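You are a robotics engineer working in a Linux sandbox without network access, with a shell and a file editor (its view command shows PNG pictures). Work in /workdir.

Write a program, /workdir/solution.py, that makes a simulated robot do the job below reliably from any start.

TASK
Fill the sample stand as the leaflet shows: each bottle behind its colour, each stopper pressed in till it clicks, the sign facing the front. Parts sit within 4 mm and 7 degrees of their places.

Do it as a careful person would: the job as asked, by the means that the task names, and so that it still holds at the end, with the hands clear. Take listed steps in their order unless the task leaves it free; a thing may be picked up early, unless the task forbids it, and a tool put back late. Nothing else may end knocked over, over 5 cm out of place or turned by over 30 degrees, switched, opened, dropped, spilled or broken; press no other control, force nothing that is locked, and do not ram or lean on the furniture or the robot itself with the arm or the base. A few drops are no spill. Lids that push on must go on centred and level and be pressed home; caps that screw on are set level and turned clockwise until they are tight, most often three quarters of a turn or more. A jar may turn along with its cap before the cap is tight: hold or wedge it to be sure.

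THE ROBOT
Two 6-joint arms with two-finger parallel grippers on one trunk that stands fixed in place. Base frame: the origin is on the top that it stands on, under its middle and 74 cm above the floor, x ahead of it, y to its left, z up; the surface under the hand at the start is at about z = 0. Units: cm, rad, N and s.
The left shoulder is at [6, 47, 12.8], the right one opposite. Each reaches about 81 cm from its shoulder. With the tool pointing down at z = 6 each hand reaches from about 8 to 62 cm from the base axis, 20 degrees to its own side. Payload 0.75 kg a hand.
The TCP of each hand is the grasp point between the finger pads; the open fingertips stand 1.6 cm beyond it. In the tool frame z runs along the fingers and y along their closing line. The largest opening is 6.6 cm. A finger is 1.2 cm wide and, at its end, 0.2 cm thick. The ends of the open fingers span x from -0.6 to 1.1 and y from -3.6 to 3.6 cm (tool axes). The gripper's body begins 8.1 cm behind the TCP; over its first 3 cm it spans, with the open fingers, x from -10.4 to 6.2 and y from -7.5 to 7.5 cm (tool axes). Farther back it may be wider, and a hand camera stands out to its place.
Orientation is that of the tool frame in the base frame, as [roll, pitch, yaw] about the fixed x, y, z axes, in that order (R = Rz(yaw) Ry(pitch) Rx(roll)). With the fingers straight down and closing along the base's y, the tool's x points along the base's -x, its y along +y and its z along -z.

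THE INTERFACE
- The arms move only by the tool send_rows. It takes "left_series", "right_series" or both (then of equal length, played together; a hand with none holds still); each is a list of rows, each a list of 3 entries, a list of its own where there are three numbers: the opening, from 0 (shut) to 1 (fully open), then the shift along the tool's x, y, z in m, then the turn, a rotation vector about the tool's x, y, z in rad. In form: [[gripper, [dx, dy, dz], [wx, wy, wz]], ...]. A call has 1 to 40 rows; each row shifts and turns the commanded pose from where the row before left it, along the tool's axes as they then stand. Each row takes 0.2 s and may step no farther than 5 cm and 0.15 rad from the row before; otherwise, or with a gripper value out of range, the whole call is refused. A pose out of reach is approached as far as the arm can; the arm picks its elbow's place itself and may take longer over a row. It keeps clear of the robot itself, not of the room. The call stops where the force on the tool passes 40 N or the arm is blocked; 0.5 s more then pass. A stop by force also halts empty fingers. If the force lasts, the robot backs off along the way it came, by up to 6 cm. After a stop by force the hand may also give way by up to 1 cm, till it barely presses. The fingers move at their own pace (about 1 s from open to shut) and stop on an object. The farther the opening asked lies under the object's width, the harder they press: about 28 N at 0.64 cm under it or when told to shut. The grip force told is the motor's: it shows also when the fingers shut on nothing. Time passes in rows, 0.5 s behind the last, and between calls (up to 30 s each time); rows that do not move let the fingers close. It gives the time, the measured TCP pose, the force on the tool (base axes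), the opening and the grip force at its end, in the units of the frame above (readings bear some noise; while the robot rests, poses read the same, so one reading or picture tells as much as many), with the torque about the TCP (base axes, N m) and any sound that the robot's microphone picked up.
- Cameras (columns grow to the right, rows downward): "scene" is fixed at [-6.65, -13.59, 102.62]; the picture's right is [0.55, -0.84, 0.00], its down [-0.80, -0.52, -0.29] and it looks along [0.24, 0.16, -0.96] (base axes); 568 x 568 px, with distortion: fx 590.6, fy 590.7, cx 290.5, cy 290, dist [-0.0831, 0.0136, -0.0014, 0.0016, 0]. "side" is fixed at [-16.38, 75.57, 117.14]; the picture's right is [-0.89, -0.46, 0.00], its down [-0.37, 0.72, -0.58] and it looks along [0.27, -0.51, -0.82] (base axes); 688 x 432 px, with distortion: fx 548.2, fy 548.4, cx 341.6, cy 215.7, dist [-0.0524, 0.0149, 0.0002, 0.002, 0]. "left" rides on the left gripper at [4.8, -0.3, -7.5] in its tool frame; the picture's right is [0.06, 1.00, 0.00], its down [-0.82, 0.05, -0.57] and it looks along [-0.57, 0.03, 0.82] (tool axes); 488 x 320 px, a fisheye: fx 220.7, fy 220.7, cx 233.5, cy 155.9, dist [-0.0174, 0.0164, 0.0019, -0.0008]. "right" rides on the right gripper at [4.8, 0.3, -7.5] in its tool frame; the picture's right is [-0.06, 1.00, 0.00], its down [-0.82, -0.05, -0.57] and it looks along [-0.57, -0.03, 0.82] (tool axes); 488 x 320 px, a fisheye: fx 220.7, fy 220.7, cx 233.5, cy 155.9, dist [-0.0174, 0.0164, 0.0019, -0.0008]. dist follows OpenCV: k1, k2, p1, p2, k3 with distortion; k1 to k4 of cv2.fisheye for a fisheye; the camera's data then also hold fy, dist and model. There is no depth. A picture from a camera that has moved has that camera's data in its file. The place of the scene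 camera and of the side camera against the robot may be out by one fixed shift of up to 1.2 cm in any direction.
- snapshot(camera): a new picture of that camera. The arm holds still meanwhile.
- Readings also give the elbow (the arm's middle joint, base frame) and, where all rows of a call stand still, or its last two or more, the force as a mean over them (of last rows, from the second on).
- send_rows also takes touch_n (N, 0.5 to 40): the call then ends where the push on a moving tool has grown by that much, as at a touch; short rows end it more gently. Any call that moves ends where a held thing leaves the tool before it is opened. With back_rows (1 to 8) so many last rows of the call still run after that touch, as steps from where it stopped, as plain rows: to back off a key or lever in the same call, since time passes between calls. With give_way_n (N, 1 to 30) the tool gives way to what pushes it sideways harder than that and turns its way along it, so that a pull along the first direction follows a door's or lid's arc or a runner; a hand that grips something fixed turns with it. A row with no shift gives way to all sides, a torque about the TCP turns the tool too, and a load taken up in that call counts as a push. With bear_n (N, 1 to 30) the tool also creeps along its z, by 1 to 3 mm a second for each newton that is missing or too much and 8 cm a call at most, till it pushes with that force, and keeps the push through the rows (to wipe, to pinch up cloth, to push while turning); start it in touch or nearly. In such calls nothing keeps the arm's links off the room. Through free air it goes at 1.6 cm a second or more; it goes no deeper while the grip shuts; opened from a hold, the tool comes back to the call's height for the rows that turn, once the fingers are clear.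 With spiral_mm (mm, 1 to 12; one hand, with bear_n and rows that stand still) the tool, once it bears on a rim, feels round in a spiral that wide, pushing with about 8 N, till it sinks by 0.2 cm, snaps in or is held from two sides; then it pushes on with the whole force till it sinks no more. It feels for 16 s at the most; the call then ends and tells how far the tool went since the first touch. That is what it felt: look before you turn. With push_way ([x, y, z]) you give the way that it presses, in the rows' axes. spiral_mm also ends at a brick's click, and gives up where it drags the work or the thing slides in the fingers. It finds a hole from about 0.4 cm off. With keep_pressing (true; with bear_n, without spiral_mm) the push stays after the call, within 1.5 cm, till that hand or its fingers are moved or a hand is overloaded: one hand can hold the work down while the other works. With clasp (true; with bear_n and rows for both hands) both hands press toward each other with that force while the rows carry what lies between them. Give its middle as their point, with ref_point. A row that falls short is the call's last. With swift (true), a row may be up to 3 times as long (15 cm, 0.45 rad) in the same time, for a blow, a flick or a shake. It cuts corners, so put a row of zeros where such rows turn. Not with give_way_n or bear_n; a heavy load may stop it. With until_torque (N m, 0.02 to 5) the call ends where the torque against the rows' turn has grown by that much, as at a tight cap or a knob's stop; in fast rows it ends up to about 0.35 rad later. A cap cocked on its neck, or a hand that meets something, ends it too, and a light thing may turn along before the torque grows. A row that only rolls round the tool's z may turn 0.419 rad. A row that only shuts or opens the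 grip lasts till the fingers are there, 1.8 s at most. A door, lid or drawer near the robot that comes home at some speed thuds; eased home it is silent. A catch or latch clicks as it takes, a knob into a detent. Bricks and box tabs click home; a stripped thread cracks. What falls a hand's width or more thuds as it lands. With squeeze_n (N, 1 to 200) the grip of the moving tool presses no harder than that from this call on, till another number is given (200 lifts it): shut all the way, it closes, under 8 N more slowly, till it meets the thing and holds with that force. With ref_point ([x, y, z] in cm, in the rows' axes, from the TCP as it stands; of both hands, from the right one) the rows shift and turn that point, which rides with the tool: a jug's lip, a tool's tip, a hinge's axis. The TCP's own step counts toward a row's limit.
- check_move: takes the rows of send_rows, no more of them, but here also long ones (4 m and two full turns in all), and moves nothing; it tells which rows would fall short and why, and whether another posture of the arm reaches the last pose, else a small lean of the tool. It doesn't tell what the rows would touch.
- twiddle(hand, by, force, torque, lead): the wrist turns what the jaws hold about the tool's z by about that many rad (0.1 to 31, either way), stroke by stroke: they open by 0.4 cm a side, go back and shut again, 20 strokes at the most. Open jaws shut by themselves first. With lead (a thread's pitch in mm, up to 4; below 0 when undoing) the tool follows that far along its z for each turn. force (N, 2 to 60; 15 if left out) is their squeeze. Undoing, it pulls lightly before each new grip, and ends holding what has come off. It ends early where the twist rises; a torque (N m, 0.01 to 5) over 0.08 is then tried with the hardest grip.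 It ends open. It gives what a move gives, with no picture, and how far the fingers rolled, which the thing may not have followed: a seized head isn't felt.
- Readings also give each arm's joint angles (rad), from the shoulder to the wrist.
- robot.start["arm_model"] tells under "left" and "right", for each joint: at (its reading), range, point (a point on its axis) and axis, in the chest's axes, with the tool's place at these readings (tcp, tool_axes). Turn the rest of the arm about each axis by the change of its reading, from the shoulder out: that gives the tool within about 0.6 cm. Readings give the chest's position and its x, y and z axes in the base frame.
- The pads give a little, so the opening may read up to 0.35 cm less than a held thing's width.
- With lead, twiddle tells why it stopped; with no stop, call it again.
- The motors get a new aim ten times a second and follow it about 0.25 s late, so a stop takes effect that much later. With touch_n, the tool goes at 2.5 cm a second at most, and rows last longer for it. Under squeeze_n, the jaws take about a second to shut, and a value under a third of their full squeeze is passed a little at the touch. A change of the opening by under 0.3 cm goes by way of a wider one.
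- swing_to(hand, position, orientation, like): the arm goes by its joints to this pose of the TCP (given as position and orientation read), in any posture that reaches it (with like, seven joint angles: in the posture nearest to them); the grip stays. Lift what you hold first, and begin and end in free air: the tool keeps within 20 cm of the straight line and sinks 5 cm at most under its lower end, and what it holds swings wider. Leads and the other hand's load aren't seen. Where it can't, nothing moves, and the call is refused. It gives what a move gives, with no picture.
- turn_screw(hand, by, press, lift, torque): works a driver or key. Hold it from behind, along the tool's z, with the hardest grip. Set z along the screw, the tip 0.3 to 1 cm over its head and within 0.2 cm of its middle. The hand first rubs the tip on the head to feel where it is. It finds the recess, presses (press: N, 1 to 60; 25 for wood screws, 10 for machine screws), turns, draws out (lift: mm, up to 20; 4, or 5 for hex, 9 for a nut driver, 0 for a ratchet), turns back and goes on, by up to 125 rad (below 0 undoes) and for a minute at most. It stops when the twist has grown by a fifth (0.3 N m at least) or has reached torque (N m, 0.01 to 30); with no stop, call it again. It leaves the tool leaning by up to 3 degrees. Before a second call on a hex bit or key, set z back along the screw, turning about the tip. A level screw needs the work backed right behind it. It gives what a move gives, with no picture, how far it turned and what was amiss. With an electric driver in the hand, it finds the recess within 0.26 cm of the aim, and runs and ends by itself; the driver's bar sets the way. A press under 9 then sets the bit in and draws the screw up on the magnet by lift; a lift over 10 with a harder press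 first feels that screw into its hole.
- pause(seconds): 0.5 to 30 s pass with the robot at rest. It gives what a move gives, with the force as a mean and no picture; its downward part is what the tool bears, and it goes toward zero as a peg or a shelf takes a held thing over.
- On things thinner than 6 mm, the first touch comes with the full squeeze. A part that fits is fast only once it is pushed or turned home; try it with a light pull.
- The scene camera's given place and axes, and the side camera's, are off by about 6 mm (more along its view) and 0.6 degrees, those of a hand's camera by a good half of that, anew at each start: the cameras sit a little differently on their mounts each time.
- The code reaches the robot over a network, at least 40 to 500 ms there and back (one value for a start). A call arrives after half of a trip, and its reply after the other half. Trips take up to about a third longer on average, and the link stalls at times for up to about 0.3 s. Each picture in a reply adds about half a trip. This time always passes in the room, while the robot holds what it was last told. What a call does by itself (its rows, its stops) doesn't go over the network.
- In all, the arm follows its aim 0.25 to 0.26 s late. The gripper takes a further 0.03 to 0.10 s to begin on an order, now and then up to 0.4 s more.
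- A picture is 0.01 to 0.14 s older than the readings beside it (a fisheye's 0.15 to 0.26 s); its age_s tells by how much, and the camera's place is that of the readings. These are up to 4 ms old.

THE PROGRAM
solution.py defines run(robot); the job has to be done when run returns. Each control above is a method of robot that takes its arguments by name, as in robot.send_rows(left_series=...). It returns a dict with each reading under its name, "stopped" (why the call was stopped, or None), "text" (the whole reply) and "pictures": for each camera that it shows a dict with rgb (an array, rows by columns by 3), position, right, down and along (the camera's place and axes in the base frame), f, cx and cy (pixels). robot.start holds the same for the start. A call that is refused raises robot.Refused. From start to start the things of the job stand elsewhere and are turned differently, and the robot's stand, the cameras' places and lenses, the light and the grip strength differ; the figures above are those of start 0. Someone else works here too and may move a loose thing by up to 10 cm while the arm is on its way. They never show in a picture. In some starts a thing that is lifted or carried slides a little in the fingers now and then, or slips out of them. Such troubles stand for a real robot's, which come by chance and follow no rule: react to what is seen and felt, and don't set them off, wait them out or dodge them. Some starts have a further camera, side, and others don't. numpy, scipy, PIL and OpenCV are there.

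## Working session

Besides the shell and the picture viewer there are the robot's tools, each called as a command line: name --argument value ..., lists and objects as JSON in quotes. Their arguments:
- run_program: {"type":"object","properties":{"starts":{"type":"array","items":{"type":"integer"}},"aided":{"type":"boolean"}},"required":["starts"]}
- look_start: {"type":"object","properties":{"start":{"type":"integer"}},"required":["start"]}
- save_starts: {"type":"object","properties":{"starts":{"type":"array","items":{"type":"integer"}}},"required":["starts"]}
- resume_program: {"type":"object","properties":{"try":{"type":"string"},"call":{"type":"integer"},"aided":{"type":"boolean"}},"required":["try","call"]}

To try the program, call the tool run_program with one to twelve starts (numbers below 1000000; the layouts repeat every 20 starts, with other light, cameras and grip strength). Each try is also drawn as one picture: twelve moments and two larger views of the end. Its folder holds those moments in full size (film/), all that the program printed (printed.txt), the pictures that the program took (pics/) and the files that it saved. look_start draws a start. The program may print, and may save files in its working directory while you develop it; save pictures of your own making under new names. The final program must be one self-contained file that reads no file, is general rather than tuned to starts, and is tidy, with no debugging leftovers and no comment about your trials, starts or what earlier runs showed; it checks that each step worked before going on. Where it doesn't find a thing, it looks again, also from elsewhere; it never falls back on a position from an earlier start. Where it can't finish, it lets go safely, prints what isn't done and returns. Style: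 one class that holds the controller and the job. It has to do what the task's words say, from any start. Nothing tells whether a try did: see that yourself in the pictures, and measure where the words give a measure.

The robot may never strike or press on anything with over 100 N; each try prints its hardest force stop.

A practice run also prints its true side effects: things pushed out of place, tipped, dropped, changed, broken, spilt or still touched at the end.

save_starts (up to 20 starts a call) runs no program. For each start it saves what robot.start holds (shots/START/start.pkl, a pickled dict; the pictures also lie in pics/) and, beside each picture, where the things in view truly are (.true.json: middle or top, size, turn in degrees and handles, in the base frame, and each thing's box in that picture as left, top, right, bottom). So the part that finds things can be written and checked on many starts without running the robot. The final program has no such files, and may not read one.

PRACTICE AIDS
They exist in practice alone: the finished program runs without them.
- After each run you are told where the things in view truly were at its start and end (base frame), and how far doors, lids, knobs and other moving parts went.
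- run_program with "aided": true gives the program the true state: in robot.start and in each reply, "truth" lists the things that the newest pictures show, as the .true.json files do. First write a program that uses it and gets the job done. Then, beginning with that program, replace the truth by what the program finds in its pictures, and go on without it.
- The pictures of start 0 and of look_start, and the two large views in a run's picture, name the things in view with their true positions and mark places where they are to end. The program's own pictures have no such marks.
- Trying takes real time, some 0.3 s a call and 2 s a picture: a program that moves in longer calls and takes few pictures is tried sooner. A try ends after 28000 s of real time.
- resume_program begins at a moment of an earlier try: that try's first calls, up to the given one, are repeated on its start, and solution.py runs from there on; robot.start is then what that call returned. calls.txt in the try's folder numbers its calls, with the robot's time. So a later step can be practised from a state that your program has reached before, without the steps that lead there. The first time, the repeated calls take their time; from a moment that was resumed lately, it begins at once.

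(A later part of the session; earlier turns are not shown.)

```bash
cd /workdir && cat src/d_see.py
```

```text
# ------------------------------------------------------------------ the filter's make-up

# An arm's errors: joint offsets, shift of its base, sag of two joints, offsets that wander with the posture.
WANDER = np.array([0.002, 0.003, 0.003, 0.005, 0.005, 0.005])
ARM_SIGMA = np.r_[[0.008] * 3, [0.045] * 3, [0.8] * 3, 0.004, 0.004, WANDER]
EYE = {camera: camera + ' camera' for camera in ('scene', 'side') + HANDS}
SIZES = {**dict.fromkeys(HANDS, len(ARM_SIGMA)), **dict.fromkeys([*EYE.values(), *KIND], 6)}
STATES = sum(SIZES.values())
INDEX = {name: slice(end - SIZES[name], end) for name, end in zip(SIZES, np.cumsum(list(SIZES.values())))}
TABLE = (34, 0), (40, 70)       # middle and half size of the part that is searched
TABLE_TOP = square((30, 0), (30, 65), 2.5)
STEP = {'stand': 1.2, 'tray': 1.0, 'leaflet': 1.5, 'sign': 0.8, 'bottle': 0.6, 'stopper': 0.5}
RATING = {'stand': 0.3, 'tray': 0.45, 'leaflet': 0.4, 'sign': 0.15, 'bottle': 0.25, 'stopper': 0.3}


def sigma(level, height, tilt, yaw, pose=np.eye(4)):
    """The covariance of a pose, in its own frame."""
    change = adjoint(frame(axes=pose[:3, :3].T))
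    return change @ np.diag([level, level, height, tilt, tilt, yaw]) ** 2 @ change.T


class SampleStandJob:
    """Sees the things, moves the arms and does the job."""

    def __init__(self, robot):
        self.robot, self.reply = robot, robot.start
        self.arm = {hand: np.zeros(len(ARM_SIGMA)) for hand in HANDS}
        self.spread = np.zeros((STATES, STATES))
        self.parent, self.local, self.gain, self.shoulder = {}, {}, {}, {}
        for hand in HANDS:
            self.spread[INDEX[hand], INDEX[hand]] = np.diag(ARM_SIGMA ** 2)
            self.shoulder[hand] = np.add(self.reply['chest position'], self.reply['arm_model'][hand]['point'][1])
        for camera, picture in self.reply['pictures'].items():
            if camera in HANDS:
                mount = inv(self.reading(camera)) @ camera_pose(picture)
                self.place(EYE[camera], camera, mount, sigma(0.3, 0.3, 0.004, 0.004))
            else:
                self.place(EYE[camera], None, camera_pose(picture), sigma(1.0, 1.4, 0.012, 0.012))
        self.opening = dict.fromkeys(HANDS, FULL_OPENING)
        self.calibrated, self.done, self.shunned, self.decoys, self.clicked = set(), set(), [], [], False

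    # -------------------------------------------------------------- where things are

    def reading(self, hand):
        axes = Rotation.from_euler('xyz', self.reply[hand + '_orientation']).as_matrix()
        return frame(self.reply[hand + '_position'], axes)

    def joints(self, hand):
        return np.delete(self.reply[hand + '_joint angles'], 2)

    def width(self, hand):
        return self.reply[hand + '_width']

    def accept(self, reply):
        """Take new readings; the farther the joints have gone, the more their offsets have wandered."""
        before = {hand: self.joints(hand) for hand in HANDS}
        self.reply = reply
        self.clicked = self.clicked or 'snap' in reply.get('heard', '')
        for hand in HANDS:
            kept = np.exp(-norm(self.joints(hand) - before[hand]) / 0.8)
            part = slice(INDEX[hand].stop - 6, INDEX[hand].stop)
            self.arm[hand][-6:] *= kept
            self.spread[part] *= kept
            self.spread[:, part] *= kept
            self.spread[part, part] += (1 - kept ** 2) * np.diag(WANDER ** 2)

    @staticmethod
    def joint_error(q, arm):
        forearm = np.sin(q[1] + q[2])
        return arm[:6] + arm[11:] + (0, arm[9] * (np.sin(q[1] + 0.2) + forearm), arm[10] * forearm, 0, 0, 0)

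    def true_tool(self, hand, arm):
        """The pose of the tool, if the arm has these errors."""
        q = self.joints(hand)
        change = forward(hand, q + self.joint_error(q, arm))[0] @ inv(forward(hand, q)[0])
        return frame(self.shoulder[hand] + arm[6:9]) @ change @ frame(-self.shoulder[hand]) @ self.reading(hand)

    def joints_for(self, hand, pose):
        q = backward(hand, frame(-self.shoulder[hand] - self.arm[hand][6:9]) @ pose)
        return q - self.joint_error(q, self.arm[hand])

    def reading_for(self, hand, pose):
        return frame(self.shoulder[hand]) @ forward(hand, self.joints_for(hand, pose))[0]

    def where(self, name):
        """The pose of a hand's tool, a camera or a thing; each rides on its parent, None being the room."""
        if name is None:
            return np.eye(4)
        if name in HANDS:
            return self.true_tool(name, self.arm[name])
        return self.where(self.parent[name]) @ self.local[name]

    def slope(self, name):
        """How that pose changes, in its own frame, with the filter's state."""
        slope = np.zeros((6, STATES))
        if name in HANDS:
            back, nudges = inv(self.where(name)), 1e-4 * np.eye(len(ARM_SIGMA))
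            changes = [untwist(back @ self.true_tool(name, self.arm[name] + nudge)) for nudge in nudges]
            slope[:, INDEX[name]] = 1e4 * np.transpose(changes)
        elif name is not None:
            slope = adjoint(inv(self.local[name])) @ self.slope(self.parent[name])
            slope[:, INDEX[name]] += np.eye(6)
        return slope

    def relation(self, base, name):
        """The pose of one thing in the frame of another, and its slope."""
        pose = inv(self.where(base)) @ self.where(name)
        return pose, self.slope(name) - adjoint(inv(pose)) @ self.slope(base)

    def place(self, name, parent, pose, spread):
        """Know a thing anew."""
        self.parent[name], self.local[name] = parent, pose
        self.spread[INDEX[name]] = self.spread[:, INDEX[name]] = 0
        self.loosen(name, spread)

    def loosen(self, name, spread):
        self.spread[INDEX[name], INDEX[name]] += spread

    def attach(self, name, parent):
        """Let a thing ride on another from now on."""
        change = np.eye(STATES)
        self.local[name], change[INDEX[name]] = self.relation(parent, name)
        self.parent[name] = parent
        self.spread = change @ self.spread @ change.T

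    def forget(self, name):
        for child in [child for child, parent in self.parent.items() if parent == name]:
            self.forget(child)
        self.parent.pop(name, None)
        self.local.pop(name, None)

    def doubt(self, name):
        """Forget a thing, and don't take what lies at its place for it again."""
        self.decoys.append(post(1.5, -2, 2, self.where(name) @ frame(CORE[KIND[name]])))
        self.forget(name)

    def load(self, hand):
        """The part that the hand holds, or None."""
        return next((name for name in PARTS if self.parent.get(name) == hand), None)

    def rides(self, name, *bases):
        """Whether a thing is one of the bases or rides on one."""
        return name in bases or name in KIND and self.rides(self.parent[name], *bases)

    def solids(self, *left_out):
        """The solids of all things that are known, but for the named ones and what rides on them."""
        return [solid for name in KIND if name in self.local and not self.rides(name, *filter(None, left_out))
                for solid in moved(self.where(name), SOLIDS[KIND[name]])]

    def limb(self, hand, pose=None):
        """The solids of an arm as it stands, or with its tool at the pose."""
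        q = self.joints(hand) if pose is None else self.joints_for(hand, pose)
        pose = self.where(hand) if pose is None else pose
        shoulder = self.shoulder[hand] + self.arm[hand][6:9]
        elbow, wrist = shoulder + forward(hand, q)[1:]
        return moved(pose, GRIPPER + fingers(self.width(hand))) + [
            rod(shoulder, elbow, 4), rod(elbow, wrist, 3.5), rod(wrist, apply(pose, -14 * Z), 3.5)]

    def body(self, base=ARM_BASE + BASE_GUARD):
        return [TRUNK] + [solid for hand in HANDS for solid in moved(flat(*self.shoulder[hand][:2]), base)]

    # -------------------------------------------------------------- seeing

    def look(self, camera):
        """A new picture, balanced, with a mask of the part that is free of the hand's own fingers."""
        view = dict(self.robot.snapshot(camera=camera)['pictures'][camera], camera=camera, likeness={})
        view['pose'] = self.where(EYE[camera])
        view['lens'] = np.zeros(view['rgb'].shape[:2], np.uint8)
        view['lens'][2:-2, 2:-2] = 255
        view['free'] = view['lens'].copy()
        if camera in HANDS:
            mask_hand(view, self.local[EYE[camera]], self.width(camera))
        gain = table_gain(view, TABLE_TOP[~blocked(view['pose'][:3, 3], TABLE_TOP, self.screens(view, None))])
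        if gain is not None:
            self.gain[camera] = gain
        view['image'] = cv2.GaussianBlur((view['rgb'] * self.gain.get(camera, 1.0)).astype(np.float32), (0, 0), 0.7)
        view['burnt'] = cv2.blur(view['rgb'], (3, 3)) > 245
        return view

    def screens(self, view, name):
        """The solids that may hide a thing in the picture, but for those that ride on it."""
        arms = [solid for hand in HANDS if hand != view['camera'] for solid in self.limb(hand)]
        return self.solids(name) + arms + self.body(ARM_BASE)

    def search(self, view, name, centre, reach, attitudes, barred=()):
        """The rating and the pose at which the picture best shows a thing, within reach of the centre."""
        kind, eye, screens = KIND[name], view['pose'][:3, 3], self.screens(view, name)
        step = min(STEP[kind], np.min(reach) / 4)
        poses = scatter(square(centre, reach, step), attitudes)
        core = cells(view, poses, [CORE[kind]])
        poses = poses[((view['free'][core] > 0) & (likeness(view, 'table')[core] < 0.6))[:, 0]]
        if len(poses):
            core = apply(poses, [CORE[kind]])[:, 0]
            poses = poses[~blocked(eye, core, screens) & (distance(core, self.solids(name) + list(barred)) > 0.2)]
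        if not len(poses):
            return 0.0, None
        for share in (0.5, 0.25, 0.12, 0):
            ratings = rate(view, MARKS[name], facing(poses, eye) if kind in ROUND else poses)
            best = poses[np.argsort(-ratings)[:20]]
            poses = jostle(best, share * step, share * np.array([0] if len(attitudes) == 1 else [-0.1, 0, 0.1]))
        return ratings.max(), best[0]

    def play(self, name):
        """The covariance of the ways in which a thing may have been moved without notice."""
        parent = self.parent[name]
        if parent in HANDS:
            change = adjoint(inv(self.local[name]) @ frame(PAD))
            return change @ np.diag([0.4, 0.03, 0.5, 0.006, 0.1, 0.006]) ** 2 @ change.T
        if parent == 'stand' or parent in BOTTLES:
            return sigma(0.2, 0.6, 0.04, 0.01)
        return sigma(0.8, 0.02, 0.002, 0.06, self.where(name))

    def outline(self, view, name):
        """A function that gives the edges of a thing which nothing hides from the eye."""
        screens = self.screens(view, name)
        riders = [solid for other in KIND if other in self.local and other != name and self.rides(other, name)
                  for solid in moved(inv(self.where(name)) @ self.where(other), SOLIDS[KIND[other]])]

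        def visible(eye):
            model = OUTLINES[name](eye)
            return model[~blocked(eye, model[:, :3], moved(inv(view['guess']), screens) + riders)]
        return visible

    def in_sight(self, view, name):
        """Whether enough of a thing's edges should show in the picture for it to be fitted."""
        view['guess'] = self.where(name)
        seen = inv(view['pose']) @ view['guess']
        points = self.outline(view, name)(inv(seen)[:3, 3])[:, :3]
        shown = np.sum(view['free'][cells(view, view['guess'][None], points)] > 0)
        return shown > LEAST_EDGES[KIND[name]] / LEAST_SHARE[KIND[name]] and norm(seen[:3, 3]) < 45

    def expect(self, view, name):
        """The pose at which a thing should show in the camera's frame, its slope and its covariance."""
        seen, slope = self.relation(EYE[view['camera']], name)
        return seen, slope, slope @ self.spread @ slope.T + picture_noise(name, seen)

    def learn(self, view, name, outline, fitted):
        """Update the filter from the edges of a thing that were found at the fitted pose."""
        while True:
            seen, slope, spread = self.expect(view, name)
            _, _, fitted, left = fit_edges(view, seen, spread, outline, (2, 2), fitted)
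            gain = self.spread @ slope.T @ inv(spread)
            news = untwist(inv(seen) @ fitted)
            change = gain @ news
            for hand in HANDS:
                self.arm[hand] += change[INDEX[hand]]
            for other in self.local:
                self.local[other] = self.local[other] @ twist(change[INDEX[other]])
            if max(abs(change[INDEX[hand]][:6]).max() for hand in HANDS) < 0.02:
                break
        self.spread = self.spread - gain @ (spread - left) @ gain.T
        self.spread = (self.spread + self.spread.T) / 2
        view['pose'] = self.where(EYE[view['camera']])

    def observe(self, view, name, guesses, least_share):
        """Fit a thing's edges from each guess of its pose, the likeliest first, and learn from the best fit."""
        seen, _, spread = self.expect(view, name)
        play, outline, fits = self.play(name), self.outline(view, name), []
        for guess in guesses:
            view['guess'], start = guess, inv(view['pose']) @ guess
            widest = np.clip(0.6 * view['f'] / norm(apply(start, CORE[KIND[name]])), 4, 12)
            fits.append(fit_edges(view, start, spread + play, outline, np.geomspace(widest, 2, 6), start))
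        favour = 1.8 if self.parent[name] in HANDS else 1.0
        good, share, fitted, left = max(fits, key=lambda fit: fit[0] * fit[1] * (favour if fit is fits[0] else 1))
        view['guess'], news = view['pose'] @ fitted, untwist(inv(seen) @ fitted)
        surprise = news @ np.linalg.solve(spread + left, news) > 25
        if good < LEAST_EDGES[KIND[name]] * (1.5 if surprise else 1) or share < least_share:
            return False
        if surprise:
            self.loosen(name, play * max(1, news @ np.linalg.solve(spread + play, news)))
        self.learn(view, name, outline, fitted)
        return True

    def observe_fingers(self, view):
        """Learn from the fingers' edges how the camera sits on the hand."""
        hand, bare = view['camera'], dict(view, free=view['lens'])
        model = finger_outline(self.width(hand))
        seen, _, spread = self.expect(view, hand)
        good, share, fitted, _ = fit_edges(bare, seen, spread, lambda eye: model, (24, 24, 16, 12, 8, 5, 3, 2), seen)
        if good < 50 or share < 0.6:
            return False
        self.learn(bare, hand, lambda eye: model, fitted)
        return True

    def track(self, view, name, reach=0.0):
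        """Observe a thing where it should be or, as it may have been moved, within reach of there."""
        pose, kind, parent = self.where(name), KIND[name], self.parent[name]
        guesses = [pose]
        if (name, parent) == ('sign', 'stand'):
            guesses += [self.seat(name) @ frame(axes=turn(lean * X)) for lean in SIGN_LEANS]
        if parent in HANDS:
            guesses += [self.where(parent) @ slide @ self.local[name] for slide in SLIDES]
        elif reach:
            turns = [0] if kind in ROUND and tilt_of(pose) < 0.3 else np.arange(-1, 1.01, 0.1) * min(0.2 * reach, 1)
            attitudes = [frame(pose[2, 3] * Z, turn(angle * Z) @ pose[:3, :3]) for angle in turns]
            rating, found = self.search(view, name, pose[:3, 3], reach, attitudes)
            guesses += [found] if rating > RATING[kind] else []
        return self.observe(view, name, guesses, LEAST_SHARE[kind])

    def follow(self, view, *names):
        """Follow things that are known by their colours alone, if they have been moved."""
        for name in [name for name in names if name in self.local]:
            pose = self.where(name)
            attitudes = [flat(0, 0, yaw_of(pose) + angle) for angle in np.arange(-1, 1.01, 0.125)]
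            rating, found = self.search(view, name, pose[:3, 3], 12, attitudes)
            if rating > max(RATING[name], rate(view, MARKS[name], pose[None])[0] + 0.15):
                self.place(name, None, found, sigma(0.5, 0.02, 0.002, 0.04))

    def discover(self, view, names):
        """Search the whole picture for things whose place isn't known, the surest first; returns those found."""
        for rests in (RESTS, FALLEN) if self.calibrated else (RESTS,):
            left = [name for name in names if name not in self.local and KIND[name] in rests]
            while left:
                found = {name: self.search(view, name, *TABLE, rests[KIND[name]], self.decoys) for name in left}
                name = max(left, key=lambda name: found[name][0])
                left.remove(name)
                rating, pose = found[name]
                if rating > RATING[KIND[name]]:
                    self.suppose(view, name, faced(view, pose) if name == 'sign' else pose)
        return {name for name in names if name in self.local}

    def suppose(self, view, name, pose):
        """Take a thing to be on the table at the pose if the picture bears that out."""
        self.place(name, None, pose, sigma(1.0, 0.02, 0.002, 0.05, pose))
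        if name in OUTLINES and not self.observe(view, name, [pose], SURE_SHARE):
            self.forget(name)
```

```bash
cd /workdir && cat src/e_move.py src/f_plan.py
```

```text
    # -------------------------------------------------------------- weighing poses

    def bearing(self, hand, place):
        return heading(place - self.shoulder[hand])

    def strain(self, hand, pose, slack=0.0):
        """A cost for being near the arm's limits; infinite beyond them."""
        q = self.joints_for(hand, pose)
        margin = np.r_[q - JOINT_MIN, JOINT_MAX - q]
        if margin.min() < -slack:
            return np.inf
        return 2.5 * np.sum(np.maximum(1 - margin / COMFORT, 0) ** 2) + 0.2 * q[3] ** 2 + 0.05 * q[5] ** 2

    def dislike(self, pose):
        """A cost for holding the tool as it was when something went wrong."""
        return 2.0 * sum(norm(pose[:2, 3] - other[:2, 3]) < 3 and norm(pose[:3, :3] - other[:3, :3]) < 0.6
                         for other in self.shunned)

    @staticmethod
    def room(poses, shape, solids, table=True):
        """The least gap, beyond what they need, between the points of a shape at the poses and the solids."""
        points = apply(np.array(poses), shape[0])
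        gaps = distance(points, solids)
        return np.min((np.minimum(gaps, points[..., 2]) if table else gaps) - shape[1])

    def obstacles(self, hand, *left_out):
        return self.solids(*left_out) + self.body() + self.limb(OTHER[hand], self.parking(OTHER[hand]))

    def easiest(self, hand, poses, rise, opening, hard, soft):
        """The cost and the best of the poses to come straight down on, clear of hard and far from soft solids."""
        shape, best = hand_points(opening), (np.inf, None)
        strains = [self.strain(hand, pose) + self.strain(hand, raised(pose, rise)) + self.dislike(pose)
                   for pose in poses]
        for k in np.argsort(strains):
            if strains[k] >= best[0]:
                break
            way = [raised(poses[k], height) for height in np.linspace(0, rise, 4)]
            cost = strains[k] + 4 * max(1 - self.room(way, shape, soft, table=False) / 1.5, 0) ** 2
            if cost < best[0] and self.room(way, shape, hard) > 0:
                best = cost, poses[k]
        return best

    def vantages(self, hand, point, yaws, reach, slant, avoid):
        """Poses from which the hand's camera sees the point, those nearest to the wished one first."""
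        options = []
        for yaw, aside, steeper, farther in grid(yaws, wrap(circle(20)), (-0.2, 0, 0.2, 0.4, 0.6), (0, 5, 10, 16)):
            pose = viewpoint(point, yaw + aside, reach + farther, slant + steeper)
            cost = 2 * aside ** 2 + 6 * steeper ** 2 + 0.15 * farther
            options.append((cost + self.strain(hand, pose) if cost < 12 else np.inf, pose))
        shape, solids = hand_points(self.opening[hand]), self.obstacles(hand) + list(avoid)
        return (pose for cost, pose in sorted(options, key=lambda option: option[0])
                if cost < np.inf and self.room([pose], shape, solids) > (2 if hand in self.calibrated else 4))

    def parking(self, hand):
        """Out of the other arm's way; with a load, well within the table's edge."""
        return tool((28, 45 * SIDE[hand], 28), 0) if self.load(hand) else tool((23, 64 * SIDE[hand], 28), 0.8 * SIDE[hand])

    def aloft(self, hand, pose, height):
        """The pose lifted to the height and drawn in till the arm reaches it."""
        pose = raised(pose, max(height - pose[2, 3], 0))
        wrist = apply(pose, -HAND_LENGTH * Z) - self.shoulder[hand] - self.arm[hand][6:9]
        excess = norm(wrist[:2]) - np.sqrt(max(59.0 ** 2 - wrist[2] ** 2, 0))
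        return frame(-max(excess, 0) * unit(wrist * (1, 1, 0))) @ pose

    def route(self, hand, goal):
        """Poses that lead up, across and down to the goal, no higher than the things on the way require."""
        start, load, pivot = self.where(hand), self.load(hand), self.shoulder[hand]
        points, need = hand_points(self.width(hand) if load else max(self.opening[hand], self.width(hand)))
        if load:
            carried = skin(moved(self.local[load], SOLIDS[KIND[load]]))
            points, need = np.vstack([points, carried]), np.r_[need, np.full(len(carried), 0.2)]
        shape, solids = (points, need), self.solids(load) + self.body() + self.limb(OTHER[hand])
        ends = min(self.room([start, goal], shape, solids) - 0.2, 0.3)
        best = (-np.inf, None)
        for extra, radius in grid((0, 3, 6, 9, 13, 18), (0, 38)):
            height = max(start[2, 3], goal[2, 3]) + extra
            up, over = self.aloft(hand, start, height), self.aloft(hand, goal, height)
            stops = [up, over]
            if radius:
                bearings = [self.bearing(hand, pose[:3, 3]) for pose in stops]
                stops[1:1] = [self.drawn_in(hand, pose, bearing, radius) for pose, bearing in zip(stops, bearings)]
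            across = [pose for a, b in zip(stops, stops[1:]) for pose in arc(a, b, pivot)]
            path = line(start, up) + across + line(over, goal)
            if all(self.strain(hand, pose, slack=0.1) < np.inf for pose in across + [goal]):
                spare = min(self.room(across, shape, solids) - 1.5, self.room(path, shape, solids) - ends)
                spare -= 0.5 * any(self.strain(hand, pose) == np.inf for pose in across)
                best = max(best, (spare, path), key=lambda option: option[0])
                if spare >= 0:
                    break
        return best[1] if best[0] > -1.2 else None

    def drawn_in(self, hand, pose, bearing, radius):
        """The pose with its wrist brought to a middling radius and its yaw in line with the arm."""
        axes = turn((bearing - yaw_of(pose)) * Z) @ pose[:3, :3]
        place = self.shoulder[hand] + turn(bearing * Z) @ (radius * X) + HAND_LENGTH * axes[:, 2]
        return frame((*place[:2], pose[2, 3]), axes)

    # -------------------------------------------------------------- moving

    def send(self, hand, targets, hold=1, **options):
        """Go through the poses, given as they should read. False if a touch ended the move."""
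        grip = float(np.clip(self.opening[hand] / FULL_OPENING, 0, 1))
        shoulder = frame(self.shoulder[hand])
        poses = [self.reading(hand)]
        for target in targets:
            poses += line(poses[-1], shoulder @ within_limits(hand, inv(shoulder) @ target), 4.5, 0.14)
        steps = [untwist(inv(a) @ b) for a, b in zip(poses, poses[1:])] + [np.zeros(6)] * hold
        rows = [[grip, (step[:3] / 100).tolist(), step[3:].tolist()] for step in steps]
        for first in range(0, len(rows), 40):
            self.accept(self.robot.send_rows(**{hand + '_series': rows[first:first + 40]}, **options))
            stopped, text = self.reply['stopped'], self.reply['text']
            if 'as much as was asked' in text or 'bear_n' in options:
                return False
            if stopped or targets and 'short by' in text:
                self.check_load(hand)
                raise RuntimeError(f'the {hand} arm was stopped: {stopped or "out of reach"}')
        return True

    def reach_any(self, hand, goals):
        """Go to the first of the goals to which there is a free way; False if there is none."""
        path = next(filter(None, (self.route(hand, goal) for goal in goals)), None)
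        if path:
            self.send(hand, [self.reading_for(hand, raised(pose, 0.5)) for pose in path])
            self.check_load(hand)
        return bool(path)

    def travel(self, hand, goal):
        if not self.reach_any(hand, [goal]):
            raise RuntimeError(f'the {hand} hand finds no free way')

    def visit(self, hand, point, yaws, reach, slant=0.55, avoid=()):
        """Bring the hand's camera to where it sees the point; False if it can't get there."""
        return self.reach_any(hand, islice(self.vantages(hand, point, yaws, reach, slant, avoid), 0, 60, 2))

    def park(self, hand):
        if norm(self.where(hand)[:3, 3] - self.parking(hand)[:3, 3]) > 5:
            self.opening[hand] = 0 if self.load(hand) else FULL_OPENING
            self.travel(hand, self.parking(hand))

    def grip(self, hand, opening, hold=2):
        self.opening[hand] = opening
        self.send(hand, [], hold)

    def slide(self, hand, shift, step, **options):
        start = self.reading(hand)
        return self.send(hand, line(start, frame(shift) @ start, step), **options)

    def lift(self, hand, height):
        """Go straight up; the joints' friction would draw the tool inward as it starts."""
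        start = self.reading(hand)
        outward = turn(self.bearing(hand, start[:3, 3]) * Z) @ (0.3, 0, 1)
        top = self.aloft(hand, self.where(hand), self.where(hand)[2, 3] + height)
        first = frame(outward) @ start
        last = frame(outward + top[:3, 3] - self.where(hand)[:3, 3]) @ start
        self.send(hand, line(start, first, 0.6) + line(first, last, 1.0))
        self.check_load(hand)

    def lower(self, hand, z, force, beyond=0.0):
        """Go straight down to a height, or till something holds the tool up; returns how far that is above."""
        self.clicked = False
        for _ in range(6):
            before = self.where(hand)[2, 3]
            if before < z + 0.15 or self.clicked:
                break
            free = self.slide(hand, (z - beyond - before) * Z, 0.4, touch_n=force)
            if not free and before - self.where(hand)[2, 3] < 0.25:
                break
        return self.where(hand)[2, 3] - z

    def settle(self, hand, goal, tip, tolerance):
        """Come down on the goal always the same way, so that the joints' friction acts alike each time."""
        target = self.reading_for(hand, goal)
        above = raised(target, SETTLE_RISE)
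        aside = frame(turn(self.bearing(hand, goal[:3, 3]) * Z) @ (0, 0.9, 0.4)) @ above
        for _ in range(4):
            self.send(hand, [aside, aside, above] + line(above, target, 0.7))
            miss = apply(self.reading(hand), tip) - apply(target, tip)
            askew = untwist(self.reading(hand) @ inv(target))[3:]
            if norm(miss[:2]) < tolerance and abs(miss[2]) < 0.4 and norm(askew) < 0.02:
                break
        self.check_load(hand)

    def align(self, hand, goal, tips, tolerance, watch):
        """Settle on goal() and watch() by turns, till the tips lie over their places."""
        for attempt in range(5):
            if norm(self.where(hand)[:2, 3] - goal()[:2, 3]) > 2 or self.where(hand)[2, 3] > goal()[2, 3] + 5:
                self.travel(hand, raised(goal(), SETTLE_RISE))
            self.settle(hand, goal(), tips.mean(0), 0.7 * tolerance)
            watch()
            miss = apply(self.where(hand), tips) - apply(goal(), tips)
            if norm(miss[:, :2], axis=1).max() < tolerance * (1 + 0.25 * attempt):
                return
        raise RuntimeError(f'the {hand} hand does not come to rest on its mark')

    def check_load(self, hand):
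        name = self.load(hand)
        if name and not self.holds(hand, name):
            raise RuntimeError(f'{name} has slipped out of the fingers')

    def holds(self, hand, name):
        least, most = WIDTH[KIND[name]]
        return least < self.width(hand) < most

    # -------------------------------------------------------------- choosing hands and grips

    def grips(self, name):
        """Groups of tool poses that hold a part; those of a group hold it alike."""
        pose, kind = self.where(name), KIND[name]
        if kind == 'sign':
            return [[pose @ grip] for grip in SIGN_GRIPS]
        pad = apply(pose, PAD_HEIGHT[kind] * Z)
        if tilt_of(pose) < 0.3:
            return [[pinch(pad, yaw, lean) for yaw in circle(24)] for lean in LEANS]
        return [[pinch(pad, heading(pose[:3, 2]) + flip, lean)] for flip, lean in grid((0, np.pi), LYING_LEANS)]

    def picking(self, hand, name, poses, extra=()):
        """The cost and the best of the tool poses for taking a part."""
        kind = KIND[name]
        return self.easiest(hand, poses, PICK_RISE[kind] + SETTLE_RISE + 1, OPENING[kind],
                            self.obstacles(hand) + list(extra),
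                            self.obstacles(hand, name, 'holder') if kind != 'stopper' else self.obstacles(hand, 'tray'))

    def seat(self, name):
        base, pose = SEATS[name]
        return self.where(base) @ pose

    def placing(self, hand, name, held):
        """The cost and the best tool pose for seating a part that lies so in the hand."""
        kind, seat = KIND[name], self.seat(name)
        poses = [seat @ flat(0, 0, spin) @ inv(held) for spin in circle(24 if kind in ROUND else 1)]
        soft = [solid for other in ('leaflet',) + PARTS if other in self.local and other not in (name, SEATS[name][0])
                for solid in moved(self.where(other), SOLIDS[KIND[other]])]
        cost, pose = self.easiest(hand, poses, CLEAR_HEIGHT - seat[2, 3], OPENING[kind],
                                  self.obstacles(hand, name), soft + self.body())
        return cost + awkwardness(held), pose

    def best_placing(self, name):
        """The least cost at which a bottle or a stopper could be seated, by either hand with any grip."""
        pad = PAD_HEIGHT[KIND[name]] * Z
        return min(self.placing(hand, name, inv(pinch(pad, 0, lean)))[0] for hand in HANDS for lean in LEANS)

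    def setting(self, hand, name, held):
        """The cost and the tool pose for standing a part on a free spot, between the arms if there is one."""
        solids, part = self.obstacles(hand, name), (skin(SOLIDS[KIND[name]]), 1.5)
        spots = grid(np.arange(12, 50, 3), np.arange(-39, 40, 3), [2])
        gaps = distance(spots, solids, 9)
        reaches = np.max([norm(spots - self.shoulder[side], axis=1) for side in HANDS], 0)
        best = (np.inf, None)
        for count, k in enumerate(k for k in np.argsort(reaches - 2 * gaps) if gaps[k] > 4):
            places = [flat(*spots[k, :2], spin) for spin in circle(16)]
            poses = [place @ inv(held) for place in places
                     if name != 'sign' or self.room([place], part, solids, table=False) > 0]
            best = min(best, self.easiest(hand, poses, 8, FULL_OPENING, solids, solids), key=lambda option: option[0])
            if best[0] < 1.5 or count >= (60 if name == 'sign' and best[1] is None else 5):
                break
        return best

    def handover(self, hand, held, offers):
        """The cost, the sign's pose and the other hand's grip for passing it on; offers lists (cost, grip)."""
        other, shape = OTHER[hand], hand_points(OPENING['sign'])
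        giver = moved(inv(held), GRIPPER + fingers(OPENING['sign']))
        best = (np.inf, None, None)
        for cost, grip in offers:
            if cost >= best[0]:
                break
            way = [raised(grip, height) for height in (-PICK_RISE['sign'] - 1, 0, 3, 6)]
            if self.room(way, shape, giver, table=False) < 0.6:
                continue
            for pose in MEETINGS:
                total = cost + self.strain(hand, raised(pose @ inv(held), 5))
                total += self.strain(other, raised(pose @ grip, 7)) if total < best[0] else 0
                if total < best[0] and self.room([pose @ inv(held), pose @ grip], shape, self.solids('sign')) > 2:
                    best = total, pose, grip
        return best

    def offers(self, hand):
        """The grips with which a hand could seat the sign, with their costs, the cheapest first."""
        costs = [self.placing(hand, 'sign', inv(grip))[0] for grip in SIGN_GRIPS]
        return [(costs[k], SIGN_GRIPS[k]) for k in np.argsort(costs) if costs[k] < np.inf]

    def detour(self, hand, name):
        """A function that gives the cost of seating a part, held in a given way, by passing it on first."""
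        if name == 'sign':
            offers = self.offers(OTHER[hand])
            return lambda held: PASSING_COST + awkwardness(held) + self.handover(hand, held, offers)[0]
        best = self.best_placing(name)
        return lambda held: PASSING_COST + awkwardness(held) + best + self.setting(hand, name, held)[0]

    def choose_grip(self, name):
        """The hand and the tool pose with which a part is best taken, seeing where it has to go."""
        options = []
        for hand in HANDS:
            for poses in self.grips(name):
                cost, pose = self.picking(hand, name, poses)
                if pose is not None:
                    held = inv(pose) @ self.where(name)
                    options.append([cost + self.placing(hand, name, held)[0], hand, pose, cost, held])
        if not options:
            self.doubt(name)
            raise RuntimeError(f'{name} is out of reach')
        best, detours = min(options, key=lambda option: option[0]), {}
        for option in sorted(options, key=lambda option: option[3] + awkwardness(option[4])):
            _, hand, _, cost, held = option
            if cost + PASSING_COST + awkwardness(held) < best[0]:
                detours[hand] = detours.get(hand) or self.detour(hand, name)
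                option[0] = min(option[0], cost + detours[hand](held))
                best = min(best, option, key=lambda option: option[0])
        if best[0] == np.inf:
            raise RuntimeError(f'no grip brings {name} to its place')
        return best[1:3]
```

```bash
cd /workdir && cat src/g_job.py
```

```text
    # -------------------------------------------------------------- looking for things

    def overviews(self):
        """Pictures of the table, from one place after the other."""
        for hand in HANDS:
            self.park(hand)
        yield from (self.look(camera) for camera in ('scene', 'side') if EYE[camera] in self.local)
        for hand in [hand for hand in HANDS if not self.load(hand)]:
            self.park(OTHER[hand])
            if 'stand' in self.local:
                self.calibrate(hand)
            for point in LOOKOUTS * (1, SIDE[hand], 1):
                if self.visit(hand, point, [self.bearing(hand, point)], 36):
                    yield self.look(hand)

    def find(self, *names):
        """Look from more and more places till all the things are found."""
        missing = set(names)
        for view in self.overviews():
            if 'stand' in self.local and self.track(view, 'stand', 12):
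                missing.discard('stand')
            self.follow(view, 'tray')
            for kind in STEP:
                missing -= self.discover(view, [name for name in names if KIND[name] == kind and name not in self.local])
            if not missing:
                return
        raise RuntimeError('not found: ' + ', '.join(sorted(missing)))

    def survey(self):
        self.find(*[name for name in ('stand', 'leaflet', 'tray', 'sign') + BOTTLES if name not in self.local])
        self.place('holder', 'sign', frame(-self.where('sign')[2, 3] * Z), sigma(0.1, 0.1, 0.01, 0.01))
        for name, seat in zip(STOPPERS, TRAY_SEATS):
            self.place(name, 'tray', frame(seat), sigma(0.1, 0.04, 0.01, 0.01))
        for hand in HANDS[::-1]:
            self.calibrate(hand)

    def calibrate(self, hand):
        """Learn the errors of an arm and its camera by looking at the stand from all round."""
        if hand in self.calibrated:
            return
        self.park(OTHER[hand])
        fingers_seen, stand_seen = self.observe_fingers(self.look(hand)), 0
        for aside, reach, slant in CALIBRATION_VIEWS:
            point = apply(self.where('stand'), STAND_TOP * Z)
            self.visit(hand, point, [self.bearing(hand, point) + aside], reach, slant)
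            view = self.look(hand)
            fingers_seen += self.observe_fingers(view)
            stand_seen += self.track(view, 'stand', 2 if stand_seen else 8) or self.track(view, 'stand', 14)
            if fingers_seen and stand_seen >= 4:
                self.calibrated.add(hand)
                return
        raise RuntimeError(f'the {hand} camera could not be calibrated')

    def inspect(self, hand, name):
        """Look at a part that is to be taken, and at those that stand round it."""
        view = self.look(hand)
        if self.parent[name] == 'tray':
            self.follow(view, 'tray')
        if not (self.track(view, name, 2) or self.parent[name] != 'tray' and self.track(view, name, 12)):
            return None
        for other in BOTTLES + ('sign',):
            if other != name and self.parent.get(other, 'lost') is None and self.in_sight(view, other):
                self.track(view, other, 2) or self.track(view, other, 12)
        return view

    def check_colour(self, view, name):
        """Make sure that a bottle's label has the colour that it was taken for."""
        pose = facing(self.where(name)[None], view['pose'][:3, 3])
        colour = max(BOTTLES, key=lambda colour: rate(view, MARKS[colour][:2], pose)[0])
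        if colour != name and colour not in self.done:
            self.forget(name)
            self.place(colour, None, pose[0], sigma(0.3, 0.02, 0.002, 0.01))
            raise RuntimeError(f'the bottle taken for {name} is {colour}')

    def check_face(self, view):
        """Make sure that the sign's print is on the side that is taken for its front."""
        pose = self.where('sign')
        if not np.allclose(faced(view, pose), pose):
            self.place('sign', None, faced(view, pose), sigma(0.3, 0.02, 0.002, 0.02))
            self.track(view, 'sign')

    # -------------------------------------------------------------- taking parts

    def approach(self, hand, name, yaw):
        """A close picture of a part, from one side after the other; a part that isn't there is forgotten."""
        self.park(OTHER[hand])
        self.opening[hand] = FULL_OPENING
        for aside, reach in ((0, 20), (0.9, 26), (-0.9, 32)):
            point = apply(self.where(name), CORE[KIND[name]])
            self.visit(hand, point, yaw + aside + np.array([0.8, -0.8] if name == 'sign' else [0]), reach)
            view = self.inspect(hand, name)
            if view:
                return view
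        self.doubt(name)
        raise RuntimeError(f'{name} is no longer where it was')

    def fetch(self, name):
        if name not in self.local:
            return self.find(name)
        hand, pose = self.choose_grip(name)
        view = self.approach(hand, name, yaw_of(pose))
        if self.seated(name):
            return self.done.add(name)
        if name in BOTTLES:
            self.check_colour(view, name)
        elif name == 'sign':
            self.check_face(view)
        chosen, pose = self.choose_grip(name)
        if chosen == hand:
            self.grasp(hand, name, pose)
            self.lift(hand, DEPTH[KIND[name]] + 3)

    def grasp(self, hand, name, pose):
        """Come down on a part with the tool at the pose and shut the fingers."""
        kind, grip = KIND[name], inv(self.where(name)) @ pose

        def check():
            view = self.look(hand)
            if not self.track(view, name, 0 if name == 'sign' else 1.5) and self.in_sight(view, name):
                raise RuntimeError(f'{name} is not under the fingers')

        self.opening[hand] = OPENING[kind]
        self.align(hand, lambda: raised(self.where(name) @ grip, PICK_RISE[kind]), PAD[None], 0.18, check)
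        if self.lower(hand, (self.where(name) @ grip)[2, 3], 6) > 0.7:
            raise RuntimeError(f'the fingers met something over {name}')
        held = inv(self.where(hand)) @ self.where(name)
        self.grip(hand, 0)
        if not self.holds(hand, name):
            raise RuntimeError(f'{name} was not gripped')
        if self.parent[name] == 'tray':
            self.loosen('tray', sigma(0.2, 0, 0, 0.015))
        if name == 'sign' and self.parent.get('holder') == 'sign':
            self.attach('holder', None)
        self.place(name, hand, centred(held, kind), np.zeros((6, 6)))
        self.loosen(name, 0.1 * self.play(name) + sigma(0.02, 0.02, 0.003, 0.003))

    # -------------------------------------------------------------- bringing them to their places

    def deliver(self, hand, name):
        """Seat the part in the hand, or pass it on where that is easier."""
        self.park(OTHER[hand])
        held = self.local[name]
        cost, pose = self.placing(hand, name, held)
        if cost > PASSING_COST and cost >= self.detour(hand, name)(held):
            return self.hand_over(hand) if name == 'sign' else self.set_down(hand, name)
        seat = self.seat(name)
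        self.travel(hand, raised(pose, CLEAR_HEIGHT - seat[2, 3]))
        if name == 'sign':
            self.send_observer(hand, pose, seat)
        if not (self.watch(hand, name)[1] or self.track(self.look('scene'), 'stand', 12)):
            return self.find('stand')
        slid = untwist(inv(held) @ self.local[name])
        if norm(self.seat(name)[:3, 3] - seat[:3, 3]) < 1.5 and norm(slid[3:5]) < 0.15:
            self.insert(hand, name, pose)

    def send_observer(self, hand, pose, sign):
        """Bring the free hand to where it sees the face of the sign, held by the other with the tool at the pose."""
        other, point = OTHER[hand], apply(sign, 6 * Z)
        avoid = self.limb(hand) + self.limb(hand, pose) + moved(sign, SOLIDS['sign'])
        self.opening[other] = FULL_OPENING
        self.visit(other, point, yaw_of(sign) + np.array([0.5, -0.5]) * np.pi, 35, 1.0, avoid)

    def watch(self, hand, name):
        """Look at a part and its seat, at the sign also from the other hand; returns whether each showed."""
        base, seat_seen = SEATS[name][0], False
        for camera in (OTHER[hand], hand) if name == 'sign' else (hand,):
            view = self.look(camera)
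            seat_seen |= self.track(view, 'stand') or self.in_sight(view, 'stand') and self.track(view, 'stand', 12)
            seat_seen |= base != 'stand' and self.track(view, base)
            part_seen = self.track(view, name)
        return part_seen, seat_seen

    def insert(self, hand, name, pose):
        """Bring a part over its seat, lower it in, let go and check it."""
        kind, (base, seat) = KIND[name], SEATS[name]
        spin = flat(0, 0, yaw_of(inv(self.seat(name)) @ pose @ self.local[name]) if kind in ROUND else 0)

        def check():
            if not self.watch(hand, name)[1]:
                raise RuntimeError(f'the seat of {name} cannot be made out')

        for aside in (0, 0, -0.2, 0.2) if kind == 'sign' else (0, 0, 0):
            def goal(height=DEPTH[kind] + 1):
                return raised(self.seat(name) @ frame(aside * Y) @ spin @ inv(self.local[name]), height)

            self.align(hand, goal, apply(self.local[name], FEET[kind]), 0.1, check)
            if self.press(hand, name, goal(0)):
                break
            self.lift(hand, goal()[2, 3] + 1 - self.where(hand)[2, 3])
            self.loosen(name, 0.1 * self.play(name))
            check()
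        else:
            raise RuntimeError(f'{name} does not go in')
        self.release(hand, name, base, seat @ spin, OPENING[kind])
        if self.watch(hand, name)[0] and self.seated(name):
            self.done.add(name)

    def press(self, hand, name, home):
        """Lower a part into its seat, a round one feeling for it if need be; True if the tool got home."""
        def arrived():
            miss = self.where(hand)[:3, 3] - home[:3, 3]
            return self.clicked if name in STOPPERS else miss[2] < 0.6 and norm(miss) < 1.2

        self.lower(hand, home[2, 3], 4, 0.4)
        for options in ({'bear_n': 8}, {'bear_n': 10, 'spiral_mm': 4}):
            if name != 'sign' and not arrived():
                self.send(hand, [], hold=8, push_way=(-self.where(hand)[2, :3]).tolist(), **options)
        self.loosen('stand', sigma(0.1, 0, 0, 0.005))
        return arrived()

    def release(self, hand, name, parent, pose, opening):
        """Let go little by little, so that the part comes to rest between the fingers."""
        self.place(name, parent, pose, sigma(0.1 if parent else 0.3, 0.03, 0.03 if name == 'sign' else 0.005, 0.005))
        for gap in self.width(hand) + np.array([0.35, 0.7]):
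            self.grip(hand, gap, hold=10 if name == 'sign' else 2)
        self.grip(hand, opening)
        self.lift(hand, PICK_RISE[KIND[name]] + 2)

    def set_down(self, hand, name):
        """Stand a part upright on a free spot of the table."""
        _, pose = self.setting(hand, name, self.local[name])
        if pose is None:
            raise RuntimeError(f'there is no free spot for {name}')
        spot = pose @ self.local[name]
        self.travel(hand, raised(pose, 5))
        self.track(self.look(hand), name)
        pose = spot @ inv(self.local[name])
        self.settle(hand, raised(pose, 1.5), self.local[name][:3, 3], 0.4)
        if self.lower(hand, pose[2, 3], 3, 0.5) > 0.7:
            raise RuntimeError(f'something is under {name}')
        self.release(hand, name, None, flat(*self.where(name)[:2, 3], yaw_of(spot)), FULL_OPENING)

    def hand_over(self, hand):
        """Pass the sign to the other hand in the air."""
        other = OTHER[hand]
        _, meeting, grip = self.handover(hand, self.local['sign'], self.offers(other))
        if meeting is None:
            raise RuntimeError('the sign cannot be passed on')
        pose = meeting @ inv(self.local['sign'])
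        self.travel(hand, pose)
        self.send_observer(hand, pose, meeting)
        self.track(self.look(other), 'sign')
        self.grasp(other, 'sign', self.where('sign') @ grip)
        self.grip(hand, OPENING['sign'])
        self.lift(hand, PICK_RISE['sign'] + 2)
        self.park(hand)
        self.check_load(other)

    # -------------------------------------------------------------- the job

    def seated(self, name):
        base, seat = SEATS[name]
        if self.parent.get(name) != base:
            return False
        miss, middle = inv(seat) @ self.local[name], MIDDLE[KIND[name]] * Z
        return norm(apply(miss, middle) - middle) < 0.33 and tilt_of(miss) < 0.1

    def recover(self):
        """After a trouble, give up what has slipped out and get the hands clear of the things."""
        for hand in HANDS:
            name = self.load(hand)
            if name and not self.holds(hand, name):
                self.forget(name)
            if not self.load(hand):
                self.grip(hand, max(self.opening[hand], min(self.width(hand) + 2, FULL_OPENING)))
            if self.where(hand)[2, 3] < 20:
                self.lift(hand, 6)

    def complete(self, name):
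        """Work on a part, step by step and again after each trouble, till it is seated."""
        self.shunned, self.decoys, troubled = [], [], False
        for _ in range(16):
            if name in self.done or len(self.shunned) > 12:
                break
            if troubled:
                troubled = not self.attempt(self.recover)
            elif self.parent.get(name) in HANDS:
                troubled = not self.attempt(self.deliver, self.parent[name], name)
            else:
                troubled = not self.attempt(self.fetch, name)
        for hand in HANDS:
            if self.load(hand):
                self.attempt(self.set_down, hand, self.load(hand))

    def attempt(self, step, *arguments):
        """Do a step; if it fails, say why and remember how the hands stood."""
        try:
            step(*arguments)
            return True
        except (RuntimeError, self.robot.Refused) as trouble:
            self.shunned += [self.where(hand) for hand in HANDS]
            self.note(trouble)
            return False

    def note(self, trouble):
        print('trouble:', trouble)

    def run(self):
        if self.attempt(self.survey) or self.attempt(self.recover) and self.attempt(self.survey):
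            for name in PARTS:
                if SEATS[name][0] in self.done | {'stand'} and not any(map(self.load, HANDS)):
                    self.complete(name)
        for hand in HANDS:
            self.attempt(self.park, hand)
        missing = [name for name in PARTS if name not in self.done]
        print('not done: ' + ', '.join(missing) if missing else 'the stand is filled')


def run(robot):
    SampleStandJob(robot).run()
```

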